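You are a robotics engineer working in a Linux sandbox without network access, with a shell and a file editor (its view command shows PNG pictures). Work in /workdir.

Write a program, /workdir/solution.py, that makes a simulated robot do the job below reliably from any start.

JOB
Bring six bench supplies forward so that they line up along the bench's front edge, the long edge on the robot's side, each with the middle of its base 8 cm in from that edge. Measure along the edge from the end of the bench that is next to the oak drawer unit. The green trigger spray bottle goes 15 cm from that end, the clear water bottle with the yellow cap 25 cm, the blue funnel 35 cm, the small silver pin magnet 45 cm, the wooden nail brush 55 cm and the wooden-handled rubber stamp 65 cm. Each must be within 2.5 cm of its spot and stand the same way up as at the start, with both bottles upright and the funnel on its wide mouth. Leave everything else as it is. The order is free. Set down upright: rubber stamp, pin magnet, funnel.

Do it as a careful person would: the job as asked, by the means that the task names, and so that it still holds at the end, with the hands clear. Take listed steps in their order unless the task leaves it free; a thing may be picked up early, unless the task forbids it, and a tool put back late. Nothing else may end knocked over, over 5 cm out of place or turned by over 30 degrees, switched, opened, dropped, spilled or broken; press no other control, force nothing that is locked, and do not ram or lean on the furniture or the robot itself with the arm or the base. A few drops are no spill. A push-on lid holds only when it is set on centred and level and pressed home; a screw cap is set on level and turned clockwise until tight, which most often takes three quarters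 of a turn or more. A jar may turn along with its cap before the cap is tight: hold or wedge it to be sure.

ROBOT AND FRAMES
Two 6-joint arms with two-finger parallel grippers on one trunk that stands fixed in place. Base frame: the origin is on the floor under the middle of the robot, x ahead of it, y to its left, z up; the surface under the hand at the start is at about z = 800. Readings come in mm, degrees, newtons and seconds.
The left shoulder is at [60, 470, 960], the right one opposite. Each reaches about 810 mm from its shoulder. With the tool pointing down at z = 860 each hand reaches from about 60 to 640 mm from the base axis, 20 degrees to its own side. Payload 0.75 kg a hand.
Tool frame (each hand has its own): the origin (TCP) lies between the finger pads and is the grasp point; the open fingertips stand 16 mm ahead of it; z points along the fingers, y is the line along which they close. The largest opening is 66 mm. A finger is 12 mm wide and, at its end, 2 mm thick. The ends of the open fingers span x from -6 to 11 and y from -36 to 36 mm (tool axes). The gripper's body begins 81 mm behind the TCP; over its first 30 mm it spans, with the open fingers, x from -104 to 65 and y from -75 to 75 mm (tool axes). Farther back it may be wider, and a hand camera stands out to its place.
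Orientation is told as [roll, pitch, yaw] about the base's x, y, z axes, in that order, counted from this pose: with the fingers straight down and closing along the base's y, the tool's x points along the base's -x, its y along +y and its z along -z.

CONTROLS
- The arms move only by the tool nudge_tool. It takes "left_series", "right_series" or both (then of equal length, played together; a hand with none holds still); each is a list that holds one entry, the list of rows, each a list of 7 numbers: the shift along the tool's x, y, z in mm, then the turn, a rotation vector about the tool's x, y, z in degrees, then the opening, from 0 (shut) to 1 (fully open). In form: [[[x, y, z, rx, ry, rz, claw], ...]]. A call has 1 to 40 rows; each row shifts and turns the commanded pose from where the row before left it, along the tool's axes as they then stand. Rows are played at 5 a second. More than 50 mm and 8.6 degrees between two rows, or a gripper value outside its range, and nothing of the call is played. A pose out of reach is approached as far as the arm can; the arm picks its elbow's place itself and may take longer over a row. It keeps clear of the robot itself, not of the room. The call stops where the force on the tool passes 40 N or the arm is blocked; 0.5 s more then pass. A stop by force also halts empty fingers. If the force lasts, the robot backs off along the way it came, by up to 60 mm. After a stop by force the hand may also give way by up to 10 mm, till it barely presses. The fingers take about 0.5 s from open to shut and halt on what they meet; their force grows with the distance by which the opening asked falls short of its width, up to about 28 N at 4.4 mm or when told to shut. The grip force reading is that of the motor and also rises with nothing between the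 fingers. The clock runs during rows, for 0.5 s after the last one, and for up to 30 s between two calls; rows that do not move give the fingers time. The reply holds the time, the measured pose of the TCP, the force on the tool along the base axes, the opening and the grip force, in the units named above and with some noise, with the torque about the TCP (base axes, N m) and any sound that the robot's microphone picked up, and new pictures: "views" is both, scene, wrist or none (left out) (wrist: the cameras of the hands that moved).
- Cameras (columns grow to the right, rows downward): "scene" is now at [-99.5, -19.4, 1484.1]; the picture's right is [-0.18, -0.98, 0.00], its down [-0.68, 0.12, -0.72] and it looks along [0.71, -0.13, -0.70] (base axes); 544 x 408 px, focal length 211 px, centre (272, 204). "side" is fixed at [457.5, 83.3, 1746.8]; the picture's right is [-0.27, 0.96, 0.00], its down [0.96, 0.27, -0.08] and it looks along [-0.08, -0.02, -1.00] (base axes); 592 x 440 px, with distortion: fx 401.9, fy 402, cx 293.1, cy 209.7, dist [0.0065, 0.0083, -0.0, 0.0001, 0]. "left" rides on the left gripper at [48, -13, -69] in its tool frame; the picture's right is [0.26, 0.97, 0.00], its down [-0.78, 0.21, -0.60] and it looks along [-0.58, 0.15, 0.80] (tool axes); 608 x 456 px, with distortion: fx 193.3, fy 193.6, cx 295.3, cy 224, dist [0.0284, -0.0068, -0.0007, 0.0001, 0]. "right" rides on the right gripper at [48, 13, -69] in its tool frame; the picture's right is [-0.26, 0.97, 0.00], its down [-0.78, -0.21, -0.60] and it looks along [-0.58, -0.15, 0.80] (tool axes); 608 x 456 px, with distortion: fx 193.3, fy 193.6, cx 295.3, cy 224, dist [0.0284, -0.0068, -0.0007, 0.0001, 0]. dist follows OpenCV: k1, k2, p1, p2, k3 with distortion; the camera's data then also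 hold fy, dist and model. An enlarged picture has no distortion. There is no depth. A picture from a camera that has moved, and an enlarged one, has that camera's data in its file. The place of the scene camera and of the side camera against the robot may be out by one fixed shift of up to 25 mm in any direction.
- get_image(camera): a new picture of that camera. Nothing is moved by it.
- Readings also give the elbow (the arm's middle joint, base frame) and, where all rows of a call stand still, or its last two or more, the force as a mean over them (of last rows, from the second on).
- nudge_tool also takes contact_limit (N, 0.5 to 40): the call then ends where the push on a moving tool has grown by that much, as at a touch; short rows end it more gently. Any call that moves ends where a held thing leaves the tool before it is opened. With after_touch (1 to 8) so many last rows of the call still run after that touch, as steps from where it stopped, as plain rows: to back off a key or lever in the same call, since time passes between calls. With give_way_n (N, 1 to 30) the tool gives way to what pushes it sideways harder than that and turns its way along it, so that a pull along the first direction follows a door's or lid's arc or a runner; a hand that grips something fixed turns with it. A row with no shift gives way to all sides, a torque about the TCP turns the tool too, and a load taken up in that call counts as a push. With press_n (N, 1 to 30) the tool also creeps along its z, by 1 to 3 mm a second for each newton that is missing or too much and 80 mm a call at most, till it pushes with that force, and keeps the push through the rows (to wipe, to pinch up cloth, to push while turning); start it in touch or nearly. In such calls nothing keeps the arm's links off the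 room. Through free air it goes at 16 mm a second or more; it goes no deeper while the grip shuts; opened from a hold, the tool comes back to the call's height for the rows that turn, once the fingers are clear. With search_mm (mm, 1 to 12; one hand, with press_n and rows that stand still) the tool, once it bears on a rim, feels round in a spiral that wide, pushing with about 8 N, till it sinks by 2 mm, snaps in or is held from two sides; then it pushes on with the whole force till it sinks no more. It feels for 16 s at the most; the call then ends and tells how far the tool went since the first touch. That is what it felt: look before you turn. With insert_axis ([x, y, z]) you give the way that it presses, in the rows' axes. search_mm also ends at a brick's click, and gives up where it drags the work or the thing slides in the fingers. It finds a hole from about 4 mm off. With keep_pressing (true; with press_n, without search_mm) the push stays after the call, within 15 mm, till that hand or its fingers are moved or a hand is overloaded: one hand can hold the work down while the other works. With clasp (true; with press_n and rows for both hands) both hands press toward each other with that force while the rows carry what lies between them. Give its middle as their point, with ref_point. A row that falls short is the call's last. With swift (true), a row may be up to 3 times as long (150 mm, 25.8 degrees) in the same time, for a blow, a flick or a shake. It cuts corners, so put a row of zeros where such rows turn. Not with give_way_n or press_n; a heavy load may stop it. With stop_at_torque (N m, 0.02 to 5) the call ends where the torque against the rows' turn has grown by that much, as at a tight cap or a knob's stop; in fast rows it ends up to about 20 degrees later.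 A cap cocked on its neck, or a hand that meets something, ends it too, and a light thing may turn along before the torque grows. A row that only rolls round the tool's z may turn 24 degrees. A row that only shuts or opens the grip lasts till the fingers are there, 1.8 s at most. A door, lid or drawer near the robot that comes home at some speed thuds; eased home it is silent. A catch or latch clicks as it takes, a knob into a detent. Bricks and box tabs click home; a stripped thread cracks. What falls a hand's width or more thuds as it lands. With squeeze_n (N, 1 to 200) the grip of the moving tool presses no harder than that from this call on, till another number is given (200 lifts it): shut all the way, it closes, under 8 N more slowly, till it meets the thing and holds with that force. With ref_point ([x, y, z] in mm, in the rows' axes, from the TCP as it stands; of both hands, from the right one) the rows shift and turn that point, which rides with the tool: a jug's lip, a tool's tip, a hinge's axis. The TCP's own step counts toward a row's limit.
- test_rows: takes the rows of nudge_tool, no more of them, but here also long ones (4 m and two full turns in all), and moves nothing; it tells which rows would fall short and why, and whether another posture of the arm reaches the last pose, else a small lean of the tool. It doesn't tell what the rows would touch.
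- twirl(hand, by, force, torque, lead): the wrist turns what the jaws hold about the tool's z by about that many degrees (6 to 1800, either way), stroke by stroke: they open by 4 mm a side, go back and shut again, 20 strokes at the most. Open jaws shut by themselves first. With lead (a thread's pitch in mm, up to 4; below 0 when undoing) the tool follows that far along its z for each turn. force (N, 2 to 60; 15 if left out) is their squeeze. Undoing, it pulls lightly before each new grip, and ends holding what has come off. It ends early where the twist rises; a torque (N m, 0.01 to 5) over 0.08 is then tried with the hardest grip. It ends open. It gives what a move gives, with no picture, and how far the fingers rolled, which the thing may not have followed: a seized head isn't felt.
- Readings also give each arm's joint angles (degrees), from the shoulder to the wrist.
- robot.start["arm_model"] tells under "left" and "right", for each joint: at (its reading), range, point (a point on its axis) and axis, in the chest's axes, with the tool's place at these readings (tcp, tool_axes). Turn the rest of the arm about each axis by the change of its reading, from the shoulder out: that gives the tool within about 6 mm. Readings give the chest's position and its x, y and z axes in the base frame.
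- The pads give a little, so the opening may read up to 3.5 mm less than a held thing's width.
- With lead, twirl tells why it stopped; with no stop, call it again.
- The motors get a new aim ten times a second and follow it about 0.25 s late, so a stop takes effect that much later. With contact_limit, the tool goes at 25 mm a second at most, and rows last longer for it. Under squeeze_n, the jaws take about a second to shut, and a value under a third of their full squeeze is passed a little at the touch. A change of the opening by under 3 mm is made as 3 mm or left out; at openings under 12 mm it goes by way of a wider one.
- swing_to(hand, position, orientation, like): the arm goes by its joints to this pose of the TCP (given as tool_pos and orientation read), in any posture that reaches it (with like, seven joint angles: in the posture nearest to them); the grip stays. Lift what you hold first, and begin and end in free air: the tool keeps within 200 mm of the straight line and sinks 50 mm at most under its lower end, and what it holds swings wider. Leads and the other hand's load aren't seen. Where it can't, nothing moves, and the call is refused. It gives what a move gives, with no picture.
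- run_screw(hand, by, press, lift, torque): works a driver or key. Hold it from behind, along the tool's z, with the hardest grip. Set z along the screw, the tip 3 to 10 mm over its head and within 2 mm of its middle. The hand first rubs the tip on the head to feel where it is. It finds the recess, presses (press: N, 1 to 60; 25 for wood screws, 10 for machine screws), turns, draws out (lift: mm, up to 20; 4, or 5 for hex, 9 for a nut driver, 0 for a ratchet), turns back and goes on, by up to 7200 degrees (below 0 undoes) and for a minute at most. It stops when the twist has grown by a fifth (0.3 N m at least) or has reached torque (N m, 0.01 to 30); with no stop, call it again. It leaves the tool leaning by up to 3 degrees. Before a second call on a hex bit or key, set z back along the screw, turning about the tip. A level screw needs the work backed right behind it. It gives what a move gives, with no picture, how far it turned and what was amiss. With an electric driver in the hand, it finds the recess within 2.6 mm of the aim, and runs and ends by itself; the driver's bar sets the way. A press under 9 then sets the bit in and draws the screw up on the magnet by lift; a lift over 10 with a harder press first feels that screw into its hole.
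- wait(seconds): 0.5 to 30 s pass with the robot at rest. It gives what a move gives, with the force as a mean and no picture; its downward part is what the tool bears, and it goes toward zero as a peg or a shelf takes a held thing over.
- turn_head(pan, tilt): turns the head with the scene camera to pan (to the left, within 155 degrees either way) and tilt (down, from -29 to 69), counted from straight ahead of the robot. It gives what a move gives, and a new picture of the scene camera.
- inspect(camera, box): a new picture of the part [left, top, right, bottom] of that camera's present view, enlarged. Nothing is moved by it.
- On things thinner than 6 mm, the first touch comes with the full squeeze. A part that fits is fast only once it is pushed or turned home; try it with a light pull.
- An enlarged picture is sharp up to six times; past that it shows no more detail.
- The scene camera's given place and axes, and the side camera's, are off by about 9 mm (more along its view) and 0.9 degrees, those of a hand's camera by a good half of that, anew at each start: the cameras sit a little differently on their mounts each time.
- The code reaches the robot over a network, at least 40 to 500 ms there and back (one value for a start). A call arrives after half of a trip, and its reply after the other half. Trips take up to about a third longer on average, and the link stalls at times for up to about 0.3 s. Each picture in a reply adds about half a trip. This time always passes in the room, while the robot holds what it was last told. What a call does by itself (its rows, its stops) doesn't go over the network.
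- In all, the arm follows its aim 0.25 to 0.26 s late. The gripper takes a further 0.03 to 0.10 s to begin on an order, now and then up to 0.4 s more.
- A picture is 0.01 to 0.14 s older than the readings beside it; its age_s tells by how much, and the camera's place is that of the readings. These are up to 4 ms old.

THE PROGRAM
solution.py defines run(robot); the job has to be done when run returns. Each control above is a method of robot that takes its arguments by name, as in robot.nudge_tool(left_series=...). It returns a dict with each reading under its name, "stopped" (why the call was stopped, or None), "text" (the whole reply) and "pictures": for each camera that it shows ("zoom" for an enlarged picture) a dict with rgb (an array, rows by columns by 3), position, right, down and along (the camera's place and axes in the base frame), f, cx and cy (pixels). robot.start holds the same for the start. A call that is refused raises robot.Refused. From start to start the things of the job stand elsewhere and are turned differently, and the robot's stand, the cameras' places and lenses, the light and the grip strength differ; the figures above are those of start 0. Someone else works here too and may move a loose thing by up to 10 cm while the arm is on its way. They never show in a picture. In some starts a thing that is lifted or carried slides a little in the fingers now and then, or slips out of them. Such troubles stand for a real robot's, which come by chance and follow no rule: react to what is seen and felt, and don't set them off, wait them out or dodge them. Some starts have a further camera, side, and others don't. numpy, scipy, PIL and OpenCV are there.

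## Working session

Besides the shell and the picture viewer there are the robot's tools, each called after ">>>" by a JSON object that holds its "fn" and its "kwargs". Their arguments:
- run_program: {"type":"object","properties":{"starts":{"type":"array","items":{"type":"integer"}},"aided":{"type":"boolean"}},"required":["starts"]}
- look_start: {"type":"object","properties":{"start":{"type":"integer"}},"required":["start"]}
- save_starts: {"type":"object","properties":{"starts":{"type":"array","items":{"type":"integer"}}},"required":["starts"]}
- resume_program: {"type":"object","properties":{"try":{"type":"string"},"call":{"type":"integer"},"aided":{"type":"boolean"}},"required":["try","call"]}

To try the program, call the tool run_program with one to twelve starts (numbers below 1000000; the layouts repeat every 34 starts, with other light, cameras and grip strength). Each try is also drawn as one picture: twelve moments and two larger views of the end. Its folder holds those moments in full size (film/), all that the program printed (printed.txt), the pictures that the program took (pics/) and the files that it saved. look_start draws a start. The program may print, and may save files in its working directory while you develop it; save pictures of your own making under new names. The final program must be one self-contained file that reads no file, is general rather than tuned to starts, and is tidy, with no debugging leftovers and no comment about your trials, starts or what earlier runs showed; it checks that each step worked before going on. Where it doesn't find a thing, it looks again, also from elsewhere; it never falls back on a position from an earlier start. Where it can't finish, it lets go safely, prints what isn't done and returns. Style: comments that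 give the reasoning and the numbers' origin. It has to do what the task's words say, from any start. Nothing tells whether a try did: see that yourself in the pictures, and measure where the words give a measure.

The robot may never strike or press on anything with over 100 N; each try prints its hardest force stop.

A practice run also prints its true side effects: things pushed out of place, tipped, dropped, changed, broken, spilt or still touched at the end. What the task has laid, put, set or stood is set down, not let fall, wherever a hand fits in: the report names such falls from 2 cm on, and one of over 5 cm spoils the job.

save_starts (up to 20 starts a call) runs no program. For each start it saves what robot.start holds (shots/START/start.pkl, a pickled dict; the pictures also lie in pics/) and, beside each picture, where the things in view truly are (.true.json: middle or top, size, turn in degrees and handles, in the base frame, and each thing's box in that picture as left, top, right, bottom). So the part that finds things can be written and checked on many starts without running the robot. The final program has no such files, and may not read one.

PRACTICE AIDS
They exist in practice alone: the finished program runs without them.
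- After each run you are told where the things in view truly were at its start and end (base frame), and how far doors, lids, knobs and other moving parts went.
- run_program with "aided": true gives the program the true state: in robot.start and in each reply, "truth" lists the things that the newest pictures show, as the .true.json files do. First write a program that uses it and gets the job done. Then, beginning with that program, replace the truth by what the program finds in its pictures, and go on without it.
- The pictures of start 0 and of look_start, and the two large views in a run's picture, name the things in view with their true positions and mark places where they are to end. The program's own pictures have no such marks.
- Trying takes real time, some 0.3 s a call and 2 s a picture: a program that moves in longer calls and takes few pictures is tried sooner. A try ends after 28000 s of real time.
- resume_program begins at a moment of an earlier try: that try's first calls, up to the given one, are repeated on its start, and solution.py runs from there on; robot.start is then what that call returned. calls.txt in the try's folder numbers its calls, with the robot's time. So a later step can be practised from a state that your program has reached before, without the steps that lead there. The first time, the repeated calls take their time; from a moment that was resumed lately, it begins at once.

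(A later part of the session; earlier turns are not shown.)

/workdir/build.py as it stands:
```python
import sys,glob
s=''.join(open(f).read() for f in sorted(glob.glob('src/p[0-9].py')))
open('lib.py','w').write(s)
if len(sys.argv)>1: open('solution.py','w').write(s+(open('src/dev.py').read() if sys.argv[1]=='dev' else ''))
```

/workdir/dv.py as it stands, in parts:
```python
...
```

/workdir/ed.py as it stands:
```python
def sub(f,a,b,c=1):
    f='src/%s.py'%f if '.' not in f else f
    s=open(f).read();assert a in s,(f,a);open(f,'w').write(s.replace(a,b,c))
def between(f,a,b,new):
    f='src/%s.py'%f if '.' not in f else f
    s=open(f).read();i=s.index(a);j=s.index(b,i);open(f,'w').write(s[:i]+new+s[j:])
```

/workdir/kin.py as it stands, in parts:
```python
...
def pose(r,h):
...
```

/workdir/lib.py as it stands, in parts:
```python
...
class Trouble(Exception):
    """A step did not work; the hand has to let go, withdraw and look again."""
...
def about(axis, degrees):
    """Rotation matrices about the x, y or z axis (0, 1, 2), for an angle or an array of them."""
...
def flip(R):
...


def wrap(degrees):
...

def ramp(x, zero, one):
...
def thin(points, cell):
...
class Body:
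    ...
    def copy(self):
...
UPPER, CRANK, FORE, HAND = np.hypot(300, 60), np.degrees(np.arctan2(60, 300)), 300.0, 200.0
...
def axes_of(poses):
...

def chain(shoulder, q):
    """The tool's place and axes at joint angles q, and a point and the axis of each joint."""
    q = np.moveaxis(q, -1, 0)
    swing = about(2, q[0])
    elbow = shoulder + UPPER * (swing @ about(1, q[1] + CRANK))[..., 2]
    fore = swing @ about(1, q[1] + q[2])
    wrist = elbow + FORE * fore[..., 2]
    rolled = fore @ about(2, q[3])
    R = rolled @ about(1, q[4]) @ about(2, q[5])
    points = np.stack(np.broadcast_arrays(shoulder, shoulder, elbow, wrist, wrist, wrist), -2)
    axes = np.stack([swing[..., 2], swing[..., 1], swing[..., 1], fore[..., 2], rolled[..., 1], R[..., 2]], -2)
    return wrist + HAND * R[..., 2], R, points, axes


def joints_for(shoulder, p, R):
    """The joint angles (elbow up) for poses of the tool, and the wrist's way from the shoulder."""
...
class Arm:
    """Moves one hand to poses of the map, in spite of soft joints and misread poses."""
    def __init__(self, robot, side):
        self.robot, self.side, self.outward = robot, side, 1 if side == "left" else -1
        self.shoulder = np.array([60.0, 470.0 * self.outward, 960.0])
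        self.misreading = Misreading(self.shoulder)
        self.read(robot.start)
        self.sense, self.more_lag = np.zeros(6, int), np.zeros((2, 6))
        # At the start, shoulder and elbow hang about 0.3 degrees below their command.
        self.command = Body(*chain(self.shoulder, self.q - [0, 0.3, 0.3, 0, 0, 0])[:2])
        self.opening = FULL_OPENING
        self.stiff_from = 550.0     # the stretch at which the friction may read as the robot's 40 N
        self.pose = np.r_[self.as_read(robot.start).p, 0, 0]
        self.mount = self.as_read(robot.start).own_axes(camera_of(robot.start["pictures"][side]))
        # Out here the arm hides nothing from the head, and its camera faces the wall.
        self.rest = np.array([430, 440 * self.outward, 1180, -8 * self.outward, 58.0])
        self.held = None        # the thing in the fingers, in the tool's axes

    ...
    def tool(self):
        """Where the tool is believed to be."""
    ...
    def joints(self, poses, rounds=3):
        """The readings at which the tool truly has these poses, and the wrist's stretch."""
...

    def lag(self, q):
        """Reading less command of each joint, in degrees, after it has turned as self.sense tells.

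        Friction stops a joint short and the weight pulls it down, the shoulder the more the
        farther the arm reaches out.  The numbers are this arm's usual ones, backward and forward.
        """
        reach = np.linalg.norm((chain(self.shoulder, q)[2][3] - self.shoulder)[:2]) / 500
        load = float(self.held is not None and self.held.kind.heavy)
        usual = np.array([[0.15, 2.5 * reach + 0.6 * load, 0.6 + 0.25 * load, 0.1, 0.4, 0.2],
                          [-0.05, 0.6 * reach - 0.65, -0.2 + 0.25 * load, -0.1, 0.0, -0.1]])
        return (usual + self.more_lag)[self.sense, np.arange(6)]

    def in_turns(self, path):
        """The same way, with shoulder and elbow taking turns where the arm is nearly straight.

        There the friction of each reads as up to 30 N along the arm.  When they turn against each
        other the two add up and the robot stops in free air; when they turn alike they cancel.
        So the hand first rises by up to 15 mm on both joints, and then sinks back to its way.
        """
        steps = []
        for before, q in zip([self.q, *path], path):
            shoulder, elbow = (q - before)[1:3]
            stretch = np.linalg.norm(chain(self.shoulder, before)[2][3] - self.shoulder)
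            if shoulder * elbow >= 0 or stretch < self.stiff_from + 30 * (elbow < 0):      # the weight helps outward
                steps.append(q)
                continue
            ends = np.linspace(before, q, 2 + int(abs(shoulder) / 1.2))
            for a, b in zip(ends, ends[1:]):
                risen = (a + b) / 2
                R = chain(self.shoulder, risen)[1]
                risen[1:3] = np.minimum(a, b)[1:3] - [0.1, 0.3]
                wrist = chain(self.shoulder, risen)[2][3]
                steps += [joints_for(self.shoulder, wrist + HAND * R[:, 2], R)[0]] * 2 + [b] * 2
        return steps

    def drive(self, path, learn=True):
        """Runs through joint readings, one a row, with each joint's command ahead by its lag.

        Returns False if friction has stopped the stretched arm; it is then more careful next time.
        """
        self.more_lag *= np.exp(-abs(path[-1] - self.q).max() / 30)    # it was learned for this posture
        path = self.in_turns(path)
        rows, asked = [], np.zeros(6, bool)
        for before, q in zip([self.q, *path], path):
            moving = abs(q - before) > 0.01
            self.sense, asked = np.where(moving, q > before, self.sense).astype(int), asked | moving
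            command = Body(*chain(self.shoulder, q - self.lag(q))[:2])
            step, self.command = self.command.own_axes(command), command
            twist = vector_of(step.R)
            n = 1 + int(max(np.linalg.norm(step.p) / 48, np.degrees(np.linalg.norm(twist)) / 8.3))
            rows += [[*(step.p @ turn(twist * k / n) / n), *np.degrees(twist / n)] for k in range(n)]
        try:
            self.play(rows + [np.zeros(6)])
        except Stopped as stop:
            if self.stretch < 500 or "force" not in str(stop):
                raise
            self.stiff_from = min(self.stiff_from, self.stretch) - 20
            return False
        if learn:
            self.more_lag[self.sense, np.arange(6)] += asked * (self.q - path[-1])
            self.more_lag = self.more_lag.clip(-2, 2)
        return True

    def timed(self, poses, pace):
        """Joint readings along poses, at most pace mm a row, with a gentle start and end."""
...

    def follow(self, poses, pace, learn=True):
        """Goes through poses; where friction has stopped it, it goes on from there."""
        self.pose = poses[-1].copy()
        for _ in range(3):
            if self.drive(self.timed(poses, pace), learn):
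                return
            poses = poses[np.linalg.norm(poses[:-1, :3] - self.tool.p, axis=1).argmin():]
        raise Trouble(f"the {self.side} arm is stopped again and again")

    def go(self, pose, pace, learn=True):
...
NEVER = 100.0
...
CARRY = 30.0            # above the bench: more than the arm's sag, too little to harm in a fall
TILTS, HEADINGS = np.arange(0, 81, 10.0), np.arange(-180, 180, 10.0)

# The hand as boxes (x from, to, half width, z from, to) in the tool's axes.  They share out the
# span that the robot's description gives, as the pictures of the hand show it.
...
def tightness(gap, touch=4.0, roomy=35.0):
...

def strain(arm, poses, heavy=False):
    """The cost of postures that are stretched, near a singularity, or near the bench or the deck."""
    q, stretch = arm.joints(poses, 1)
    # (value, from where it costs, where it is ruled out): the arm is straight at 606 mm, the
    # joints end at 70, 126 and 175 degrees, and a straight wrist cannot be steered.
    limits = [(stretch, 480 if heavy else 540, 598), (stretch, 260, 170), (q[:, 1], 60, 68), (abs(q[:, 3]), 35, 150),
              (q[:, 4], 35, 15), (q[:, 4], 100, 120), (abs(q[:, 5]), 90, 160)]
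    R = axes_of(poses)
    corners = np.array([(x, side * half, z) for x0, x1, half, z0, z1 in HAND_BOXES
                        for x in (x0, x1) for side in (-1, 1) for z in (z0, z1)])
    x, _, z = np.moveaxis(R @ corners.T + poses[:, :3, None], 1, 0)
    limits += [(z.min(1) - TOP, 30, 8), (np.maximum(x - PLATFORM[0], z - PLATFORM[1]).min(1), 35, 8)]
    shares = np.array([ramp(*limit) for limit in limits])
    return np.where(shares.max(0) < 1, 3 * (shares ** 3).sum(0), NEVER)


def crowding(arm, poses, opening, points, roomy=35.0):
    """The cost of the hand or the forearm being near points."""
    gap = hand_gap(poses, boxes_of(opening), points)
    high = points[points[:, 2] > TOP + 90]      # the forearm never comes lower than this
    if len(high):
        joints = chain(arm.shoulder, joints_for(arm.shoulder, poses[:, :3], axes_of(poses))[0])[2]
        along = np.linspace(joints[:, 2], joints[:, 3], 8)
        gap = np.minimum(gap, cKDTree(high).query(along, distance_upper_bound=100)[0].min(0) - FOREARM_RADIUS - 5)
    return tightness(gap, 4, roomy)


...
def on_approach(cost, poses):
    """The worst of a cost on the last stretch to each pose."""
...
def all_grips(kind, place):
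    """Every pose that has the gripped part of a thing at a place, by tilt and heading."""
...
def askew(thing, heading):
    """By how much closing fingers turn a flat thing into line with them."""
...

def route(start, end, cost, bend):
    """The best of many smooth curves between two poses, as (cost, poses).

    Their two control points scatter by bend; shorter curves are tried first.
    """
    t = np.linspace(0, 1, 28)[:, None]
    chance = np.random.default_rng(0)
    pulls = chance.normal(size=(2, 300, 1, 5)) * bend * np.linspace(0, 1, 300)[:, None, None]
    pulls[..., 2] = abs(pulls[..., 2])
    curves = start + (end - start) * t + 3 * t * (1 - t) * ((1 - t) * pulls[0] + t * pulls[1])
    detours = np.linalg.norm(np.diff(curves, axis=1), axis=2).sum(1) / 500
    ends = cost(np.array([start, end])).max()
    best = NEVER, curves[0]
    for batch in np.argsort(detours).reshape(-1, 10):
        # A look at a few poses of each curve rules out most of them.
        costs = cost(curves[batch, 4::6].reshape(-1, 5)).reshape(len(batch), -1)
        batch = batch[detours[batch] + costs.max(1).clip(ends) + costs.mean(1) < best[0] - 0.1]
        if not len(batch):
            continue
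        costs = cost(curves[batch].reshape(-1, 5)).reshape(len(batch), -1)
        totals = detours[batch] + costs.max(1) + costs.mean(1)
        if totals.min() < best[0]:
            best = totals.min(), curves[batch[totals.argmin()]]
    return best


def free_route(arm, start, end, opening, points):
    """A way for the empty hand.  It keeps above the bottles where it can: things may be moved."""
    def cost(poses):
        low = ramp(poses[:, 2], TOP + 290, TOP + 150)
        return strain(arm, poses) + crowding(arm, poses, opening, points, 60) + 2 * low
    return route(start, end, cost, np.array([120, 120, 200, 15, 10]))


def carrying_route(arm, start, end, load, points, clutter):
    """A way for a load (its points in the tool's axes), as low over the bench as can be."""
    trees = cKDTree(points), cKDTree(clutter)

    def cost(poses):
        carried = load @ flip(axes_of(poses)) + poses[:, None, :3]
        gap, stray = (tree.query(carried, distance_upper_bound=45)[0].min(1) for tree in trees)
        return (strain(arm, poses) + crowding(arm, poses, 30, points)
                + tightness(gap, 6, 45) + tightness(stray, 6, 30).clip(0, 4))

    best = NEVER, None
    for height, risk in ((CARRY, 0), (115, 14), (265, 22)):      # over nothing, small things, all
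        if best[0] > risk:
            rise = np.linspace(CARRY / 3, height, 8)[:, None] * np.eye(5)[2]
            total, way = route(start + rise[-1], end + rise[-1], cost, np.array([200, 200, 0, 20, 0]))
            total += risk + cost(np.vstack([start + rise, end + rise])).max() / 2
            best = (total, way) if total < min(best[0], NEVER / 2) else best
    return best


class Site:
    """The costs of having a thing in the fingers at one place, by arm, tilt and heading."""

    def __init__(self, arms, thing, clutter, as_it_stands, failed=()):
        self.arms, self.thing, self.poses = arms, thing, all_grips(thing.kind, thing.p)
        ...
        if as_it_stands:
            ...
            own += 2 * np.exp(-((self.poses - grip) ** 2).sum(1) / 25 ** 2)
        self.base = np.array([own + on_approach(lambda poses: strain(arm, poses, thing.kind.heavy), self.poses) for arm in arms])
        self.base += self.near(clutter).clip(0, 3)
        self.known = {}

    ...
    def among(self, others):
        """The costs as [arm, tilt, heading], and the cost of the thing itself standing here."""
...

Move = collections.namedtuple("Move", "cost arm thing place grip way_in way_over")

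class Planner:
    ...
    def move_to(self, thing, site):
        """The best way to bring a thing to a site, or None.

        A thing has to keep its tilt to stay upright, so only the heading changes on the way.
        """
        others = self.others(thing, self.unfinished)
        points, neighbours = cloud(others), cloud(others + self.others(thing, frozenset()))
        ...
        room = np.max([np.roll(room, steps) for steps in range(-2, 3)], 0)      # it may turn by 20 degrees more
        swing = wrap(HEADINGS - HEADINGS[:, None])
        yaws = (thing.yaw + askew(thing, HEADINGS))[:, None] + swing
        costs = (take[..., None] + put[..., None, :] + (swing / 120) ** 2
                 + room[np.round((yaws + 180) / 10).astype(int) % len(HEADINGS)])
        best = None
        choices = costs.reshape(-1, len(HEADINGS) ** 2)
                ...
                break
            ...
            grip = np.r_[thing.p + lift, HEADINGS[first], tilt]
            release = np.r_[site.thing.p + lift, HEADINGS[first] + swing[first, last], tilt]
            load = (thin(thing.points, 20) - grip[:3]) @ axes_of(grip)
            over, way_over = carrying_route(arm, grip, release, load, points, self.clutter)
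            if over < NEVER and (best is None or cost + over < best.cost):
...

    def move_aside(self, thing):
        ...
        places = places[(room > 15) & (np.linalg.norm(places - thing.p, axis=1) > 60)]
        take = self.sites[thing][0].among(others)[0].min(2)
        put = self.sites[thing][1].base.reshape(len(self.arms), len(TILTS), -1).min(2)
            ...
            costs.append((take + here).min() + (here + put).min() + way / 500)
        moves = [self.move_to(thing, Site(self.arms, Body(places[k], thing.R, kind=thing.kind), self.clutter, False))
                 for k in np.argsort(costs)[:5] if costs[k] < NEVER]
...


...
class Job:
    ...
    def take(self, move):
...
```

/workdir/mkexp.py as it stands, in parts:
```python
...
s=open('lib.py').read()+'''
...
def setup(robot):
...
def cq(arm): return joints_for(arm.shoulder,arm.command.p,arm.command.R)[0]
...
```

```bash
cd /workdir && cp -r src src_012 && cat > ch1.py <<'EOF'
from ed import *
between('p2','    def in_turns(self, path):','    def drive(','')
sub('p2','''        path = self.in_turns(path)
''','')
between('p2','    def follow(self','    def go(','''    def in_turns(self, poses):
        """Draws a nearly straight arm back with shoulder and elbow taking turns; returns the rest of the way.

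        There the friction of each joint reads as up to 30 N along the arm.  While the shoulder
        rises and the elbow bends the two add up, and the robot stops in free air; while both rise
        they cancel.  So both raise the hand by some 40 mm, briskly enough to break the shoulder
        loose, and then the elbow alone lets it sink back to its way.
        """
        for _ in range(8):
            q, stretch = self.joints(poses)
            rise = -np.diff(q[:, 1])
            hard = (rise > 0) & (np.diff(q[:, 2]) > 0) & (stretch[:-1] > self.stiff_from)
            if rise[hard].sum() < 0.7:
                break
            first = hard.argmax()
            if first and not self.drive(self.timed(poses[:first + 1], 12)):
                break
            R = chain(self.shoulder, self.q)[1]
            wrist = chain(self.shoulder, self.q - [0, 2.5, 1.2, 0, 0, 0])[2][3]
            self.drive(np.array([joints_for(self.shoulder, wrist + HAND * R[:, 2], R)[0]] * 2))
            last = first + np.argmax(np.r_[q[first + 1:-1, 1] < self.q[1] + 0.1, True])
            if last > first:
                path = self.timed(poses[first:last + 1], 8)
                path[:, 1] = np.linspace(self.q[1] + 0.1, path[-1, 1], len(path))
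                self.drive(path)
            poses = poses[last:]
        return poses

    def follow(self, poses, pace, learn=True):
        """Goes through poses; where friction has stopped it, it goes on from there."""
        self.pose = poses[-1].copy()
        for _ in range(4):
            poses = self.in_turns(poses)
            if self.drive(self.timed(poses, pace), learn):
                return
            poses = poses[np.linalg.norm(poses[:-1, :3] - self.tool.p, axis=1).argmin():]
        raise Trouble(f"the {self.side} arm is stopped again and again")

''')
sub('p2','self.stiff_from = 550.0 ','self.stiff_from = 550.0 ')
EOF
python3 ch1.py && cat > e2.py <<'EOF'
def run(robot):
    arm=setup(robot);d0=Arm.drive
    def drive(s,path,learn=True):
        ok=d0(s,path,learn);print(len(path),'want',path[-1][1:3],'got',s.q[1:3],'lag',(s.q-cq(s))[1:3],'s%d z%d'%(s.stretch,s.tool.p[2]),'' if ok else 'STOP');return ok
    Arm.drive=drive
    p=arm.pose.copy();p[2]+=42
    arm.go(p,8)
    u=(arm.shoulder-p[:3])[:2];u/=np.linalg.norm(u)
    e=p.copy();e[:2]+=u*(60 if arm.side=='left' else 100)
    arm.follow(np.linspace(p,e,16),18)
EOF
python3 build.py && python3 mkexp.py e2.py >/dev/null
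```

```text
(no output)
```

>>> {"fn": "resume_program", "kwargs": {"try": "012_start618", "call": 212}}

```text
start 618: the program ran to its end; ended at 392 s after 10 calls; force stops 7, the hardest at 40 N; side effects: water bottle/cap is still touched; picture: runs/015_start618/film.png
truly, at the start (base frame, mm): nail brush middle [564.0, 19.0, 817.0], turned -90.0 degrees; laminate bench middle [860.0, 800.0, 400.0], turned -90.0 degrees; rubber stamp middle [618.0, 328.0, 839.0], turned -90.0 degrees; steel pin magnet middle [553.0, 296.0, 813.0], turned 108.0 degrees; trigger spray bottle middle [518.0, -123.0, 912.0], turned -90.0 degrees; water bottle middle [627.0, 48.0, 906.0], turned 180.0 degrees; funnel middle [700.0, 170.0, 862.0], turned -90.0 degrees; lid middle [627.0, 48.0, 1010.0], turned 180.0 degrees
truly, at the end (base frame, mm): nail brush middle [563.0, 19.0, 817.0], turned -89.0 degrees; laminate bench middle [860.0, 800.0, 400.0], turned -90.0 degrees; rubber stamp middle [404.0, 348.0, 839.0], turned -90.0 degrees; steel pin magnet middle [401.0, 154.0, 813.0], turned 109.0 degrees; trigger spray bottle middle [408.0, -152.0, 912.0], turned -149.0 degrees; water bottle middle [581.0, 80.0, 960.0], turned -179.0 degrees; funnel middle [393.0, 50.0, 862.0], turned -150.0 degrees; lid middle [581.0, 83.0, 1064.0], turned -179.0 degrees; spray bottle trigger middle [434.0, -136.0, 980.0], turned to -0.0 degrees (shut 0.0, open 20.0); measuring jug middle [800.0, -170.0, 872.0], turned -90.0 degrees; field-found fluorite middle [848.0, 254.0, 818.0], turned -90.0 degrees; field-found agate middle [914.0, 256.0, 818.0], turned -90.0 degrees; field-found quartz middle [846.0, 345.0, 818.0], turned -90.0 degrees; white plastic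 tray middle [880.0, 300.0, 812.0], turned -90.0 degrees
truly, parts that move: spray bottle trigger turns from 0 (shut) to 20 (open) degrees: -0 at the start, -0 to -0 on the way, -0 at the end
8 want [40.7 55.3] got [41.3 55.4] lag [3.9 1. ] s561 z1038 
2 want [38.8 54.2] got [41.2 54.2] lag [6.2 0.9] s564 z1038 
2 want [38.7 53. ] got [41.2 53.3] lag [0. 0.] s565 z1036 STOP
2 want [38.7 52.1] got [40.9 52.1] lag [0. 0.] s567 z1041 STOP
2 want [38.4 50.9] got [40.8 50. ] lag [0. 0.] s571 z1048 STOP
2 want [38.3 48.8] got [40.7 48.7] lag [0. 0.] s573 z1050 STOP
2 want [38.2 47.5] got [40.6 46.9] lag [0. 0.] s576 z1057 STOP
2 want [38.1 45.7] got [40.5 45.1] lag [0. 0.] s579 z1061 STOP
2 want [38.  43.9] got [40.3 46.2] lag [0. 0.] s578 z1054 STOP
15 want [27.4 78.4] got [26.8 77.9] lag [ 2.6 -0.4] s506 z1057
```

>>> {"fn": "resume_program", "kwargs": {"try": "012_start15", "call": 157}}

```text
start 15: the program ran to its end; ended at 335 s after 28 calls; force stops 19, the hardest at 40 N; side effects: water bottle/cap is still touched; picture: runs/016_start15/film.png
truly, at the start (base frame, mm): nail brush middle [477.0, 128.0, 817.0], turned -90.0 degrees; laminate bench middle [860.0, 750.0, 400.0], turned -90.0 degrees; rubber stamp middle [540.0, 287.0, 839.0], turned -90.0 degrees; steel pin magnet middle [530.0, 175.0, 813.0], turned 42.0 degrees; trigger spray bottle middle [505.0, -181.0, 912.0], turned -90.0 degrees; water bottle middle [600.0, -10.0, 906.0], turned -90.0 degrees; funnel middle [700.0, 120.0, 862.0], turned -90.0 degrees; spray bottle trigger middle [505.0, -150.0, 980.0], turned to -0.0 degrees (shut 0.0, open 20.0); lid middle [600.0, -10.0, 1010.0], turned -90.0 degrees
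truly, at the end (base frame, mm): nail brush middle [401.0, 201.0, 817.0], turned -99.0 degrees; laminate bench middle [860.0, 750.0, 400.0], turned -90.0 degrees; rubber stamp middle [540.0, 287.0, 839.0], turned -90.0 degrees; steel pin magnet middle [403.0, 99.0, 813.0], turned 61.0 degrees; trigger spray bottle middle [415.0, -201.0, 912.0], turned -171.0 degrees; water bottle middle [548.0, -61.0, 950.0], turned -88.0 degrees; funnel middle [700.0, 120.0, 862.0], turned -90.0 degrees; lid middle [523.0, -76.0, 1049.0], turned -87.0 degrees; spray bottle trigger middle [446.0, -196.0, 980.0], turned to -0.0 degrees (shut 0.0, open 20.0); measuring jug middle [800.0, -220.0, 872.0], turned -90.0 degrees; big amethyst cluster middle [662.0, 527.0, 829.0], turned -90.0 degrees
truly, parts that move: spray bottle trigger turns from 0 (shut) to 20 (open) degrees: -0 at the start, -0 to -0 on the way, -0 at the end
8 want [41.1 48.5] got [41.5 49.5] lag [0.4 1.9] s572 z1032 
2 want [39.  48.3] got [41.5 48.6] lag [5.8 2. ] s574 z1030 
2 want [39.  47.4] got [41.4 48.6] lag [0. 0.] s574 z1028 STOP
2 want [38.9 47.4] got [41.4 47.7] lag [0. 0.] s575 z1028 STOP
2 want [38.9 46.5] got [41.5 46.4] lag [0. 0.] s577 z1030 STOP
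2 want [39.  45.2] got [41.4 46.6] lag [0. 0.] s577 z1026 STOP
2 want [38.9 45.4] got [41.5 46.7] lag [0. 0.] s577 z1020 STOP
2 want [39.  45.5] got [41.4 45.8] lag [0. 0.] s578 z1020 STOP
2 want [38.9 44.6] got [41.4 44. ] lag [0. 0.] s581 z1026 STOP
18 want [18.6 86.2] got [41.3 46.2] lag [0. 0.] s578 z1013 STOP
2 want [38.8 45. ] got [41.4 44.1] lag [0. 0.] s581 z1018 STOP
2 want [38.9 42.9] got [41.3 45.1] lag [0. 0.] s579 z1010 STOP
2 want [38.8 43.9] got [41.2 45.1] lag [0. 0.] s579 z1005 STOP
2 want [38.7 43.9] got [40.9 45.2] lag [0. 0.] s579 z1005 STOP
2 want [38.4 44. ] got [40.7 44.7] lag [0. 0.] s580 z1005 STOP
2 want [38.2 43.5] got [40.3 43.5] lag [0. 0.] s582 z1011 STOP
2 want [37.8 42.3] got [40.1 42.9] lag [0. 0.] s583 z1012 STOP
2 want [37.6 41.7] got [39.9 41.2] lag [5.6 0.3] s585 z1020 
19 want [18.6 86.2] got [39.8 41.4] lag [0. 0.] s585 z1020 STOP
2 want [37.3 40.2] got [39.  40.2] lag [5.2 0.7] s586 z1031 
2 want [36.5 39. ] got [38.9 40. ] lag [0. 0.] s587 z1031 STOP
2 want [36.4 38.8] got [38.1 40.5] lag [0. 0.] s586 z1036 STOP
2 want [35.6 39.3] got [36.5 40.8] lag [0. 0.] s585 z1050 STOP
2 want [34.  39.6] got [33.2 38. ] lag [ 3.5 -0.9] s589 z1096 
2 want [30.7 36.8] got [30.2 37.8] lag [3.  0.3] s589 z1122 
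2 want [27.7 36.6] got [27.6 36.8] lag [2.7 0.5] s591 z1149 
2 want [25.1 35.6] got [24.8 35.8] lag [2.4 0.8] s592 z1176 
21 want [18.6 86.2] got [19.  85.7] lag [ 3.2 -0.4] s482 z1044
```

>>> {"fn": "resume_program", "kwargs": {"try": "012_start821", "call": 112}}

```text
start 821: the program ran to its end; ended at 200 s after 19 calls; force stops 13, the hardest at 40 N; side effects: spray is still touched; picture: runs/017_start821/film.png
truly, at the start (base frame, mm): nail brush middle [411.0, 138.0, 817.0], turned -90.0 degrees; laminate bench middle [810.0, 750.0, 400.0], turned -90.0 degrees; rubber stamp middle [606.0, 404.0, 839.0], turned -90.0 degrees; steel pin magnet middle [478.0, 120.0, 813.0], turned 124.0 degrees; trigger spray bottle middle [623.0, -160.0, 912.0], turned -90.0 degrees; water bottle middle [550.0, -10.0, 906.0], turned -90.0 degrees; funnel middle [650.0, 120.0, 862.0], turned -90.0 degrees; lid middle [550.0, -10.0, 1010.0], turned -90.0 degrees; spray bottle trigger middle [623.0, -129.0, 980.0], turned to -0.0 degrees (shut 0.0, open 20.0)
truly, at the end (base frame, mm): nail brush middle [411.0, 138.0, 817.0], turned -90.0 degrees; laminate bench middle [810.0, 750.0, 400.0], turned -90.0 degrees; rubber stamp middle [352.0, 299.0, 839.0], turned -101.0 degrees; steel pin magnet middle [478.0, 120.0, 813.0], turned 124.0 degrees; trigger spray bottle middle [540.0, -207.0, 958.0], turned -110.0 degrees; water bottle middle [350.0, -109.0, 906.0], turned -110.0 degrees; funnel middle [650.0, 120.0, 862.0], turned -90.0 degrees; spray bottle trigger middle [547.0, -179.0, 1027.0], turned to -0.0 degrees (shut 0.0, open 20.0); lid middle [350.0, -109.0, 1010.0], turned -110.0 degrees; measuring jug middle [750.0, -220.0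, 872.0], turned -90.0 degrees; big amethyst cluster middle [612.0, 527.0, 829.0], turned -90.0 degrees; pale amethyst middle [659.0, 509.0, 829.0], turned -90.0 degrees; long dark amethyst middle [655.0, 559.0, 824.0], turned -90.0 degrees; bismuth crystal middle [622.0, 606.0, 816.0], turned -90.0 degrees; small dark amethyst middle [683.0, 501.0, 818.0], turned -90.0 degrees; green bismuth note middle [624.0, 620.0, 808.0], its own corners [[601.0, 643.0, 809.0], [596.0, 601.0, 808.0], [648.0, 593.0, 808.0], [646.0, 648.0, 808.0]], 100% lying open
truly, parts that move: spray bottle trigger turns from 0 (shut) to 20 (open) degrees: -0 at the start, -0 to -0 on the way, -0 at the end; ultrasonic bath timer knob turns from 0 (shut) to 270 (open) degrees: 0 at the start, 0 to 0 on the way, 0 at the end
8 want [38.2 47.6] got [38.6 48. ] lag [0.4 1.3] s575 z1048 
2 want [36.1 46.8] got [38.6 47.1] lag [5.7 1.6] s576 z1048 
2 want [36.1 45.9] got [38.5 46.9] lag [0. 0.] s576 z1047 STOP
2 want [36.  45.7] got [38.5 47.4] lag [0. 0.] s576 z1042 STOP
2 want [36.  46.2] got [38.5 46.8] lag [0. 0.] s577 z1042 STOP
2 want [36.  45.6] got [38.4 47. ] lag [0. 0.] s576 z1040 STOP
2 want [35.9 45.8] got [38.3 46.3] lag [0. 0.] s577 z1042 STOP
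2 want [35.8 45.1] got [38.3 45.8] lag [0. 0.] s578 z1042 STOP
2 want [35.8 44.6] got [38.2 45.9] lag [0. 0.] s578 z1040 STOP
17 want [15.7 84.3] got [37.8 48.1] lag [0. 0.] s575 z1032 STOP
2 want [35.3 46.9] got [37.7 46.3] lag [0. 0.] s577 z1039 STOP
2 want [35.2 45.1] got [37.4 45.2] lag [5.6 1. ] s579 z1046 
2 want [34.9 44. ] got [37.4 45.1] lag [0. 0.] s579 z1046 STOP
2 want [34.9 43.9] got [37.  43.2] lag [0. 0.] s582 z1057 STOP
2 want [34.5 42. ] got [36.7 43.3] lag [0. 0.] s582 z1058 STOP
2 want [34.2 42.1] got [35.9 43.6] lag [0. 0.] s582 z1062 STOP
2 want [33.4 42.4] got [31.9 41.5] lag [2.8 0.1] s584 z1110 
2 want [29.4 40.3] got [29.8 39.6] lag [ 3.1 -0.6] s587 z1137 
19 want [15.7 84.3] got [15.  84.6] lag [2.1 0.4] s486 z1059
```

```bash
cd /workdir && cat t6.py && cat > ch2.py <<'EOF'
from ed import *
# ---- arm
between('p2','    def in_turns(self, poses):','    def go(','''    def follow(self, poses, pace, learn=True):
        """Goes through poses; where friction has stopped it, it goes on from there."""
        self.pose = poses[-1].copy()
        for _ in range(3):
            if self.drive(self.timed(poses, pace), learn):
                return
            poses = poses[np.linalg.norm(poses[:-1, :3] - self.tool.p, axis=1).argmin():]
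        raise Trouble(f"the {self.side} arm is stopped again and again")

''')
sub('p2','''        self.stiff_from = 550.0     # the stretch at which the friction may read as the robot's 40 N
''','''        self.lifts_to = 520.0       # the wrist's reach up to which the shoulder can raise a bottle
''')
sub('p2','''    def lag(self, q):''','''    def reach(self, q):
        """How far the wrist is out from the shoulder, seen from above."""
        return np.linalg.norm((chain(self.shoulder, q)[2][3] - self.shoulder)[:2])

    @property
    def laden(self):
        return self.held is not None and self.held.kind.heavy

    def lag(self, q):''')
sub('p2','''        reach = np.linalg.norm((chain(self.shoulder, q)[2][3] - self.shoulder)[:2]) / 500
        load = float(self.held is not None and self.held.kind.heavy)
''','''        reach, load = self.reach(q) / 500, float(self.laden)
''')
between('p2','    def drive(self, path','        rows, asked','''    def spare_shoulder(self, path):
        """The same heights without raising the shoulder, where that takes the hand only a little farther out.

        Far out, a shoulder that bears a bottle sticks, and its effort reads as a push on the tool
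        that stops the robot.  With the forearm about level, the elbow's lever is its length.
        """
        spared = np.maximum.accumulate(np.maximum(path[:, 1], self.q[1])) - path[:, 1]
        reach = self.reach(self.q)
        if not self.laden or reach < self.lifts_to or spared.max() > 4:      # 4 degrees are 13 mm
            return path
        R = chain(self.shoulder, path)[1]
        wrist = chain(self.shoulder, path + np.outer(spared, [0, 1, -reach / FORE, 0, 0, 0]))[2][:, 3]
        return joints_for(self.shoulder, wrist + HAND * R[..., 2], R)[0]

    def drive(self, path, learn=True):
        """Runs through joint readings, one a row, with each joint's command ahead by its lag.

        Returns False if friction has stopped the arm: when it is nearly straight, the joints have
        so little lever along it that their friction alone can read as the robot's limit of 40 N.
        """
        self.more_lag *= np.exp(-abs(path[-1] - self.q).max() / 30)    # it was learned for this posture
        path = self.spare_shoulder(path)
''')
sub('p2','''            self.stiff_from = min(self.stiff_from, self.stretch) - 20
''','''            if self.laden:
                self.lifts_to = min(self.lifts_to, self.reach(self.q) - 10)
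''')
sub('p2','''def chain(shoulder, q):''','''def polar(shoulder, poses):
    """Poses as the arm has them: the wrist's bearing and reach, z, the heading from that bearing, the tilt."""
    x, y = np.moveaxis((poses[..., :3] - HAND * axes_of(poses)[..., 2] - shoulder)[..., :2], -1, 0)
    bearing = np.degrees(np.arctan2(y, x))
    return np.stack([bearing, np.hypot(x, y), poses[..., 2], poses[..., 3] - bearing, poses[..., 4]], -1)


def from_polar(shoulder, places):
    poses = places + places[..., :1] * np.eye(5)[3]
    poses[..., :2] = (shoulder + about(2, places[..., 0])[..., 0] * places[..., 1:2] + HAND * axes_of(poses)[..., 2])[..., :2]
    return poses


def chain(shoulder, q):''')
# ---- planner
sub('p3','''def strain(arm, poses, heavy=False):''','''def strain(arm, poses):''')
sub('p3','(stretch, 480 if heavy else 540, 598)','(stretch, 530, 598)')
sub('p3','''def crowding(''','''def hauling(arm, kind, start, end):
    """The cost of drawing a bottle in from one reach of the wrist to another.

    From far out it is rather swung round at the same reach, and turned inward by the wrist.
    """
    return kind.heavy * 14 * ramp(start, arm.lifts_to - 15, arm.lifts_to + 15) ** 2 * ramp(start - end, 0, 8)


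def crowding(''')
between('p3','def route(start','    ends = cost(','''def route(arm, start, end, cost, bend):
    """The best of many smooth curves between two poses, as (cost, poses).

    Their two control points scatter by bend, in polar terms; shorter curves are tried first.
    """
    t = np.linspace(0, 1, 28)[:, None]
    chance = np.random.default_rng(0)
    pulls = chance.normal(size=(2, 300, 1, 5)) * bend * np.linspace(0, 1, 300)[:, None, None]
    pulls[..., 2] = abs(pulls[..., 2])
    a, b = polar(arm.shoulder, np.array([start, end]))
    curves = from_polar(arm.shoulder, a + (b - a) * t + 3 * t * (1 - t) * ((1 - t) * pulls[0] + t * pulls[1]))
    detours = np.linalg.norm(np.diff(curves, axis=1), axis=2).sum(1) / 500
''')
sub('p3','route(start, end, cost, np.array([120, 120, 200, 15, 10]))','route(arm, start, end, cost, np.array([18, 120, 200, 20, 10]))')
between('p3','def carrying_route','class Site','''def carrying_route(arm, start, end, thing, points, clutter):
    """A way for a thing that is gripped at the start, as low over the bench as can be."""
    load = (thin(thing.points, 20) - start[:3]) @ axes_of(start)
    trees = cKDTree(points), cKDTree(clutter)
    farthest = polar(arm.shoulder, np.array([start, end]))[:, 1].max()

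    def cost(poses):
        carried = load @ flip(axes_of(poses)) + poses[:, None, :3]
        gap, stray = (tree.query(carried, distance_upper_bound=45)[0].min(1) for tree in trees)
        return (strain(arm, poses) + hauling(arm, thing.kind, polar(arm.shoulder, poses)[:, 1], farthest)
                + crowding(arm, poses, 30, points) + tightness(gap, 6, 45) + tightness(stray, 6, 30).clip(0, 4))

    # A bottle that starts and ends far out keeps its reach on the way.
    held_out = thing.kind.heavy and polar(arm.shoulder, np.array([start, end]))[:, 1].min() > arm.lifts_to - 10
    bend = np.array([25, 0 if held_out else 180, 0, 35, 0])
    best = NEVER, None
    for height, risk in ((CARRY, 0), (115, 14), (265, 22)):      # over nothing, small things, all
        if best[0] > risk:
            rise = np.linspace(CARRY / 3, height, 8)[:, None] * np.eye(5)[2]
            total, way = route(arm, start + rise[-1], end + rise[-1], cost, bend)
            total += risk + cost(np.vstack([start + rise, end + rise])).max() / 2
            best = (total, way) if total < min(best[0], NEVER / 2) else best
    return best


''')
sub('p3','''        self.base = np.array([own + on_approach(lambda poses: strain(arm, poses, thing.kind.heavy), self.poses) for arm in arms])
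''','''        self.base = np.array([own + on_approach(lambda poses: strain(arm, poses), self.poses) for arm in arms])
''')
sub('p3','''Move = collections''','''def pairings(arms, kind, take, start, put, end):
    """The costs of a move between two places as [arm, tilt, first heading, last heading].

    A thing has to keep its tilt to stay upright, so only the heading changes on the way.
    """
    costs = take[..., None] + put[..., None, :] + (SWINGS / 120) ** 2
    for arm, row in zip(arms, costs if kind.heavy else ()):
        a, b = (polar(arm.shoulder, all_grips(kind, place))[:, 1].reshape(len(TILTS), -1) for place in (start, end))
        row += hauling(arm, kind, a[..., None], b[..., None, :])
    return costs


Move = collections''')
sub('p3','''np.arange(-180, 180, 10.0)
''','''np.arange(-180, 180, 10.0)
SWINGS = wrap(HEADINGS - HEADINGS[:, None])     # from each heading to each other one
''')
sub('p3','''        """The best way to bring a thing to a site, or None.

        A thing has to keep its tilt to stay upright, so only the heading changes on the way.
        """
''','''        """The best way to bring a thing to a site, or None."""
''')
between('p3','        swing = wrap(HEADINGS - HEADINGS[:, None])\n        yaws','        best = None','''        yaws = (thing.yaw + askew(thing, HEADINGS))[:, None] + SWINGS
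        costs = (pairings(self.arms, thing.kind, take, thing.p, put, site.thing.p)
                 + room[np.round((yaws + 180) / 10).astype(int) % len(HEADINGS)])
''')
sub('p3','swing[first, last], tilt]','SWINGS[first, last], tilt]')
sub('p3','''            load = (thin(thing.points, 20) - grip[:3]) @ axes_of(grip)
            over, way_over = carrying_route(arm, grip, release, load, points, self.clutter)''','''            over, way_over = carrying_route(arm, grip, release, thing, points, self.clutter)''')
between('p3','        take = self.sites[thing][0].among(others)[0].min(2)','        moves = [self.move_to(thing, Site','''        take, goal = self.sites[thing][0].among(others)[0], self.ends[thing].p
        put = self.sites[thing][1].base.reshape(take.shape)
        costs = []
        for place in places:
            here = np.array([strain(arm, all_grips(thing.kind, place)) for arm in self.arms]).reshape(take.shape)
            costs.append(pairings(self.arms, thing.kind, take, thing.p, here, place).min()
                         + pairings(self.arms, thing.kind, here, place, put, goal).min()
                         + (np.linalg.norm(place - thing.p) + np.linalg.norm(place - goal)) / 500)
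''')
EOF
python3 ch2.py && python3 build.py && echo ok
```

```text
from dv import *
import tbl,sys
class FR:
    def __init__(s,st): s.start=st
def sim(s,jit=0,seed=0):
    T=true_things(tbl.truth(s).values());st=pickle.load(open(f'shots/{s}/start.pkl','rb'))
    if len(T)<7: return print(s,'incomplete',list(T))
    arms=[Arm(FR(st),h) for h in('left','right')];b=T.pop('bench');th=list(T.values());out=[];t0=time.time()
    if jit:
        rg=np.random.default_rng(seed+s);t=th[rg.integers(6)];p=t.p.copy()
        while 1:
            a=rg.uniform(0,6.3);t.p=p+jit*np.array([np.cos(a),np.sin(a),0])
            if gap_between(t.points,cloud([o for o in th if o is not t]))>15 and t.p[0]<720: break
        out.append('J:'+t.kind.name[:3])
    for k in range(12):
        un=[t for t in th if np.linalg.norm(t.p-spot_of(b,t.kind))>5]
        if not un: break
        m=Planner(arms,b,th,un,np.zeros((1,3)),{k:[] for k in KINDS}).next_move()
        if m is None: out.append('STUCK '+str([(t.kind.name,t.p[:2].tolist()) for t in un]));break
        t=m.thing;t.R=about(2,t.yaw+askew(t,m.grip[3])+m.way_over[-1,3]-m.grip[3]);t.p=m.place.copy()
        out.append('%s%s%s t%d %d>%d%s c%.1f'%(t.kind.name.split()[-1][:3] if 'bottle' not in t.kind.name else t.kind.name[:3],'' if np.linalg.norm(t.p-spot_of(b,t.kind))<5 else '*',m.arm.side[0].upper(),m.grip[4],m.grip[3],m.way_over[-1,3],' HIGH' if m.way_over[0,2]-m.grip[2]>50 else '',m.cost))
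    print(s,'%.0fs'%(time.time()-t0),'|'.join(out),flush=True)
if __name__=='__main__':
    for s in range(int(sys.argv[1]),int(sys.argv[2])): sim(s,int(sys.argv[3]) if len(sys.argv)>3 else 0)
ok
```

```bash
cd /workdir && python3 - <<'EOF'
from ed import *
sub('t6.py',"' HIGH' if m.way_over[0,2]-m.grip[2]>50 else ''","(' HIGH' if m.way_over[0,2]-m.grip[2]>50 else '')+(' w%d>%d'%tuple(polar(m.arm.shoulder,m.way_over[[0,-1]])[:,1]) if t.kind.heavy else '')")
EOF
(OMP_NUM_THREADS=1 python3 t6.py 0 17 > o1.txt 2>&1 &  OMP_NUM_THREADS=1 python3 t6.py 17 34 > o2.txt 2>&1; wait); cat o1.txt o2.txt | cut -c1-260
```

```text
0 9s sprR t30 90>39 w463>292 c0.8|magL t20 -20>-20 c1.3|watL t60 -30>-20 w519>532 c3.1|funL t40 -20>-30 c2.8|staL t20 0>10 c3.1|bruL t0 -90>-90 c2.6
1 7s bruL t20 -90>-90 c0.2|sprR t30 80>29 w486>261 c1.2|magL t0 -110>-90 c1.6|watR t50 20>-10 w497>367 c1.5|staL t20 -70>-70 c1.7|funL t50 -50>-100 c3.2
2 9s bruL t10 -90>-90 c0.5|magL t10 -100>-90 c1.1|sprR t30 90>39 w469>222 c0.9|watL t50 -70>-70 w503>517 c1.9|staL t30 -10>-90 c1.8|funL t40 -40>-90 c2.1
3 9s bruL t10 -90>-90 c0.9|magL t0 -90>-90 c1.2|sprR t30 90>40 w475>292 c0.8|staL t20 -70>-70 c1.4|watL t60 -30>-20 w519>532 c3.1|funL t50 -50>-100 c2.4
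4 7s bruL t20 -90>-100 c0.3|magL t10 -110>-90 c1.2|watR t50 20>20 w497>299 c1.3|sprR t40 70>10 w502>252 c2.1|staL t20 -80>-80 c1.4|funL t50 -50>-100 c3.2
5 10s staL t20 10>10 c0.6|watL t60 -30>-20 w519>532 c2.7|magL t10 0>0 c1.9|bruL t0 -100>-130 c2.7|funL t50 -50>-100 c2.3|sprR t70 70>100 w513>332 c6.6
6 12s sprR t40 90>30 w503>339 c1.2|magL t20 10>10 c0.7|staL t20 20>19 c0.5|funL t50 -40>9 c4.9|watL t70 -10>0 w545>547 c8.7|bruL t40 -70>10 c5.7
7 7s bruL t10 -90>-80 c0.4|magL t10 -110>-90 c1.2|sprR t30 90>40 w395>222 c0.8|watR t40 10>-20 w498>377 c1.5|funL t40 -40>-90 c2.1|staL t20 -90>-90 c2.3
8 7s bruL t20 -90>-100 c0.2|sprR t30 90>140 w491>403 c1.0|magL t10 -90>-90 c1.3|watL t40 -70>-80 w502>454 c1.3|staL t20 0>-90 c1.7|funL t40 -70>-90 c2.1
9 6s bruL t20 -90>-90 c0.3|sprR t50 80>20 w510>327 c2.1|staL t30 -70>-70 c1.9|magL t20 0>60 c2.0|watL t60 -60>-110 w532>539 c3.5|funL t50 -40>-90 c2.9
10 10s watR t30 -10>-10 w449>360 c0.6|staL t20 -80>-80 c0.3|magL t30 -60>-90 c1.8|sprR t40 90>50 w485>195 c1.7|bruL t0 -90>-130 c2.6|funL t40 -40>-90 c2.1
11 7s bruL t20 -90>-90 c0.4|sprR t40 80>30 w487>268 c1.2|staL t20 -70>-70 c1.7|magL t20 -50>-90 c2.5|watL t60 -30>-20 w519>532 c2.9|funL t40 -40>-90 c2.7
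12 8s sprR t40 80>30 w496>307 c1.2|watL t40 -60>-60 w490>472 c1.1|staL t30 20>20 c0.6|magL t10 -10>-10 c3.3|bruL t10 80>50 c2.1|funL t40 -40>-90 c2.4
13 5s bruL t20 -90>-90 c0.4|watR t30 40>40 w501>367 c1.2|staL t20 -80>-80 c1.8|magL t10 -70>-90 c1.2|funL t50 -50>-100 c2.4|sprR t80 70>120 w519>399 c9.6
14 5s bruL t20 -90>-90 c0.4|watR t30 10>10 w458>353 c0.6|sprR t30 80>50 w470>264 c1.8|magL t20 10>50 c2.7|staL t30 -10>-90 c2.0|funL t50 -50>-100 c3.2
15 9s bruL t10 -100>-100 c1.0|sprR t30 90>39 w479>331 c0.8|magL t20 30>60 c1.7|staL t20 -80>-80 c1.7|funL t50 -30>-90 c5.0|watL t80 -20>-10 w544>561 c6.8
16 13s sprR t40 80>29 w495>268 c1.3|magL t20 -30>-30 c1.2|staL t20 -80>-80 c0.4|watR t60 30>-10 w505>411 c5.2|bruL t40 -90>9 c4.9|funL t50 -50>-100 c2.3
17 8s bruL t20 -90>-90 c0.4|magL t10 -70>-90 c1.1|sprR t30 90>40 w453>329 c0.7|funL t40 -40>10 c2.0|staL t20 -70>-70 c2.6|watL t80 -60>-130 w543>560 c7.7
18 9s bruL t20 -90>-90 c0.4|sprR t40 90>30 w482>339 c0.8|magL t20 60>60 c1.7|staL t20 -70>-70 c2.4|watL t60 -60>-110 w532>539 c3.6|funL t50 -40>-90 c2.9
19 6s bruL t20 -90>-90 c0.3|sprR t40 90>30 w480>268 c1.0|staL t20 -70>-70 c1.5|magL t40 -10>50 c5.1|funL t30 -20>-20 c2.0|watL t60 -30>-20 w519>532 c3.0
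20 7s sprR t40 90>29 w499>307 c1.1|staL t20 -70>-70 c0.3|watL t50 -30>-30 w502>476 c1.4|magL t20 0>0 c1.1|funL t30 -30>-40 c3.0|bruL t10 80>50 c2.1
21 7s bruL t10 -90>-90 c0.4|magL t10 -100>-90 c1.1|sprR t50 70>10 w492>344 c2.2|staL t20 -80>-80 c1.6|watL t60 -50>-110 w538>539 c4.0|funL t50 -40>-90 c2.9
22 11s magL t20 -70>-70 c0.5|sprR t30 90>40 w474>261 c0.9|staL t20 -80>-80 c0.4|watR t50 20>-20 w497>394 c1.8|bruL t30 -70>0 c5.5|funL t50 -50>-100 c3.2
23 15s magL t20 20>10 c0.8|watL t50 -60>-50 w502>479 c1.3|funL t30 -30>-80 c2.5|staL t20 0>0 c3.8|bruL t0 -90>-130 c2.1|sprR t60 70>10 w513>244 c6.9
24 9s sprR t30 90>39 w429>292 c0.7|staL t20 -80>-80 c0.3|magL t30 -10>-10 c0.9|watL t60 -30>-20 w519>532 c4.6|bruL t20 -80>39 c2.8|funL t50 -50>-100 c2.4
25 10s bruL t20 -90>-90 c0.4|magL t10 -90>-90 c1.3|sprR t40 70>10 w503>252 c2.1|watR t50 20>-20 w497>394 c1.5|funL t50 -50>-100 c3.2|staL t20 -60>-70 c2.8
26 10s magL t20 -90>-90 c0.8|bruL t20 -90>-100 c0.4|sprR t30 90>40 w377>222 c0.7|watR t40 10>-20 w498>377 c1.5|funL t40 -40>-90 c3.0|staL t30 -80>-90 c2.8
27 10s bruL t30 -80>-90 c0.7|magL t10 -70>-90 c1.2|sprR t30 90>40 w403>261 c0.7|watR t50 20>-20 w506>394 c2.0|funL t50 -50>-100 c3.2|staL t20 -80>-80 c2.6
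28 14s magL t20 -90>-90 c0.5|bruL t40 -90>-100 c1.4|watR t50 20>20 w497>299 c1.3|funL t50 -50>-100 c3.2|staL t20 -70>-70 c2.4|sprR t80 70>110 w520>358 c10.8
29 10s bruL t20 -90>-100 c0.3|magL t10 0>-80 c1.7|watR t30 30>30 w504>305 c1.5|sprR t50 70>20 w498>188 c2.8|staL t20 -90>-90 c2.8|funL t40 -40>-90 c3.0
30 7s sprR t30 90>40 w472>329 c0.7|bruL t20 -90>-90 c0.4|magL t10 -90>-90 c1.3|funL t40 -40>10 c2.0|staL t20 -70>-70 c2.3|watL t60 -60>-120 w522>532 c3.6
31 9s bruL t20 -90>-80 c0.5|watL t50 -30>-30 w502>476 c1.3|magL t10 -40>-80 c1.7|staL t20 -70>-70 c1.6|funL t40 -40>-90 c2.4|spr*R t70 70>100 w535>539 c4.3|sprR t40 80>30 w498>307 c2.5
32 6s magL t20 -80>-80 c0.6|bruL t20 -90>-100 c0.4|watR t30 40>40 w501>298 c1.5|staL t20 -90>-90 c1.8|funL t40 -40>-90 c2.1|sprR t60 70>10 w503>197 c4.8
33 5s staL t20 -90>-90 c0.6|sprR t40 80>30 w487>198 c1.3|watR t40 10>-20 w498>377 c1.3|bruL t0 -90>-130 c2.2|magL t10 -70>-70 c0.7|funL t40 -40>-90 c2.1
```

```bash
cd /workdir && python3 lg.py 012_start13 107 114 119 76 && echo done
```

```text
done
```

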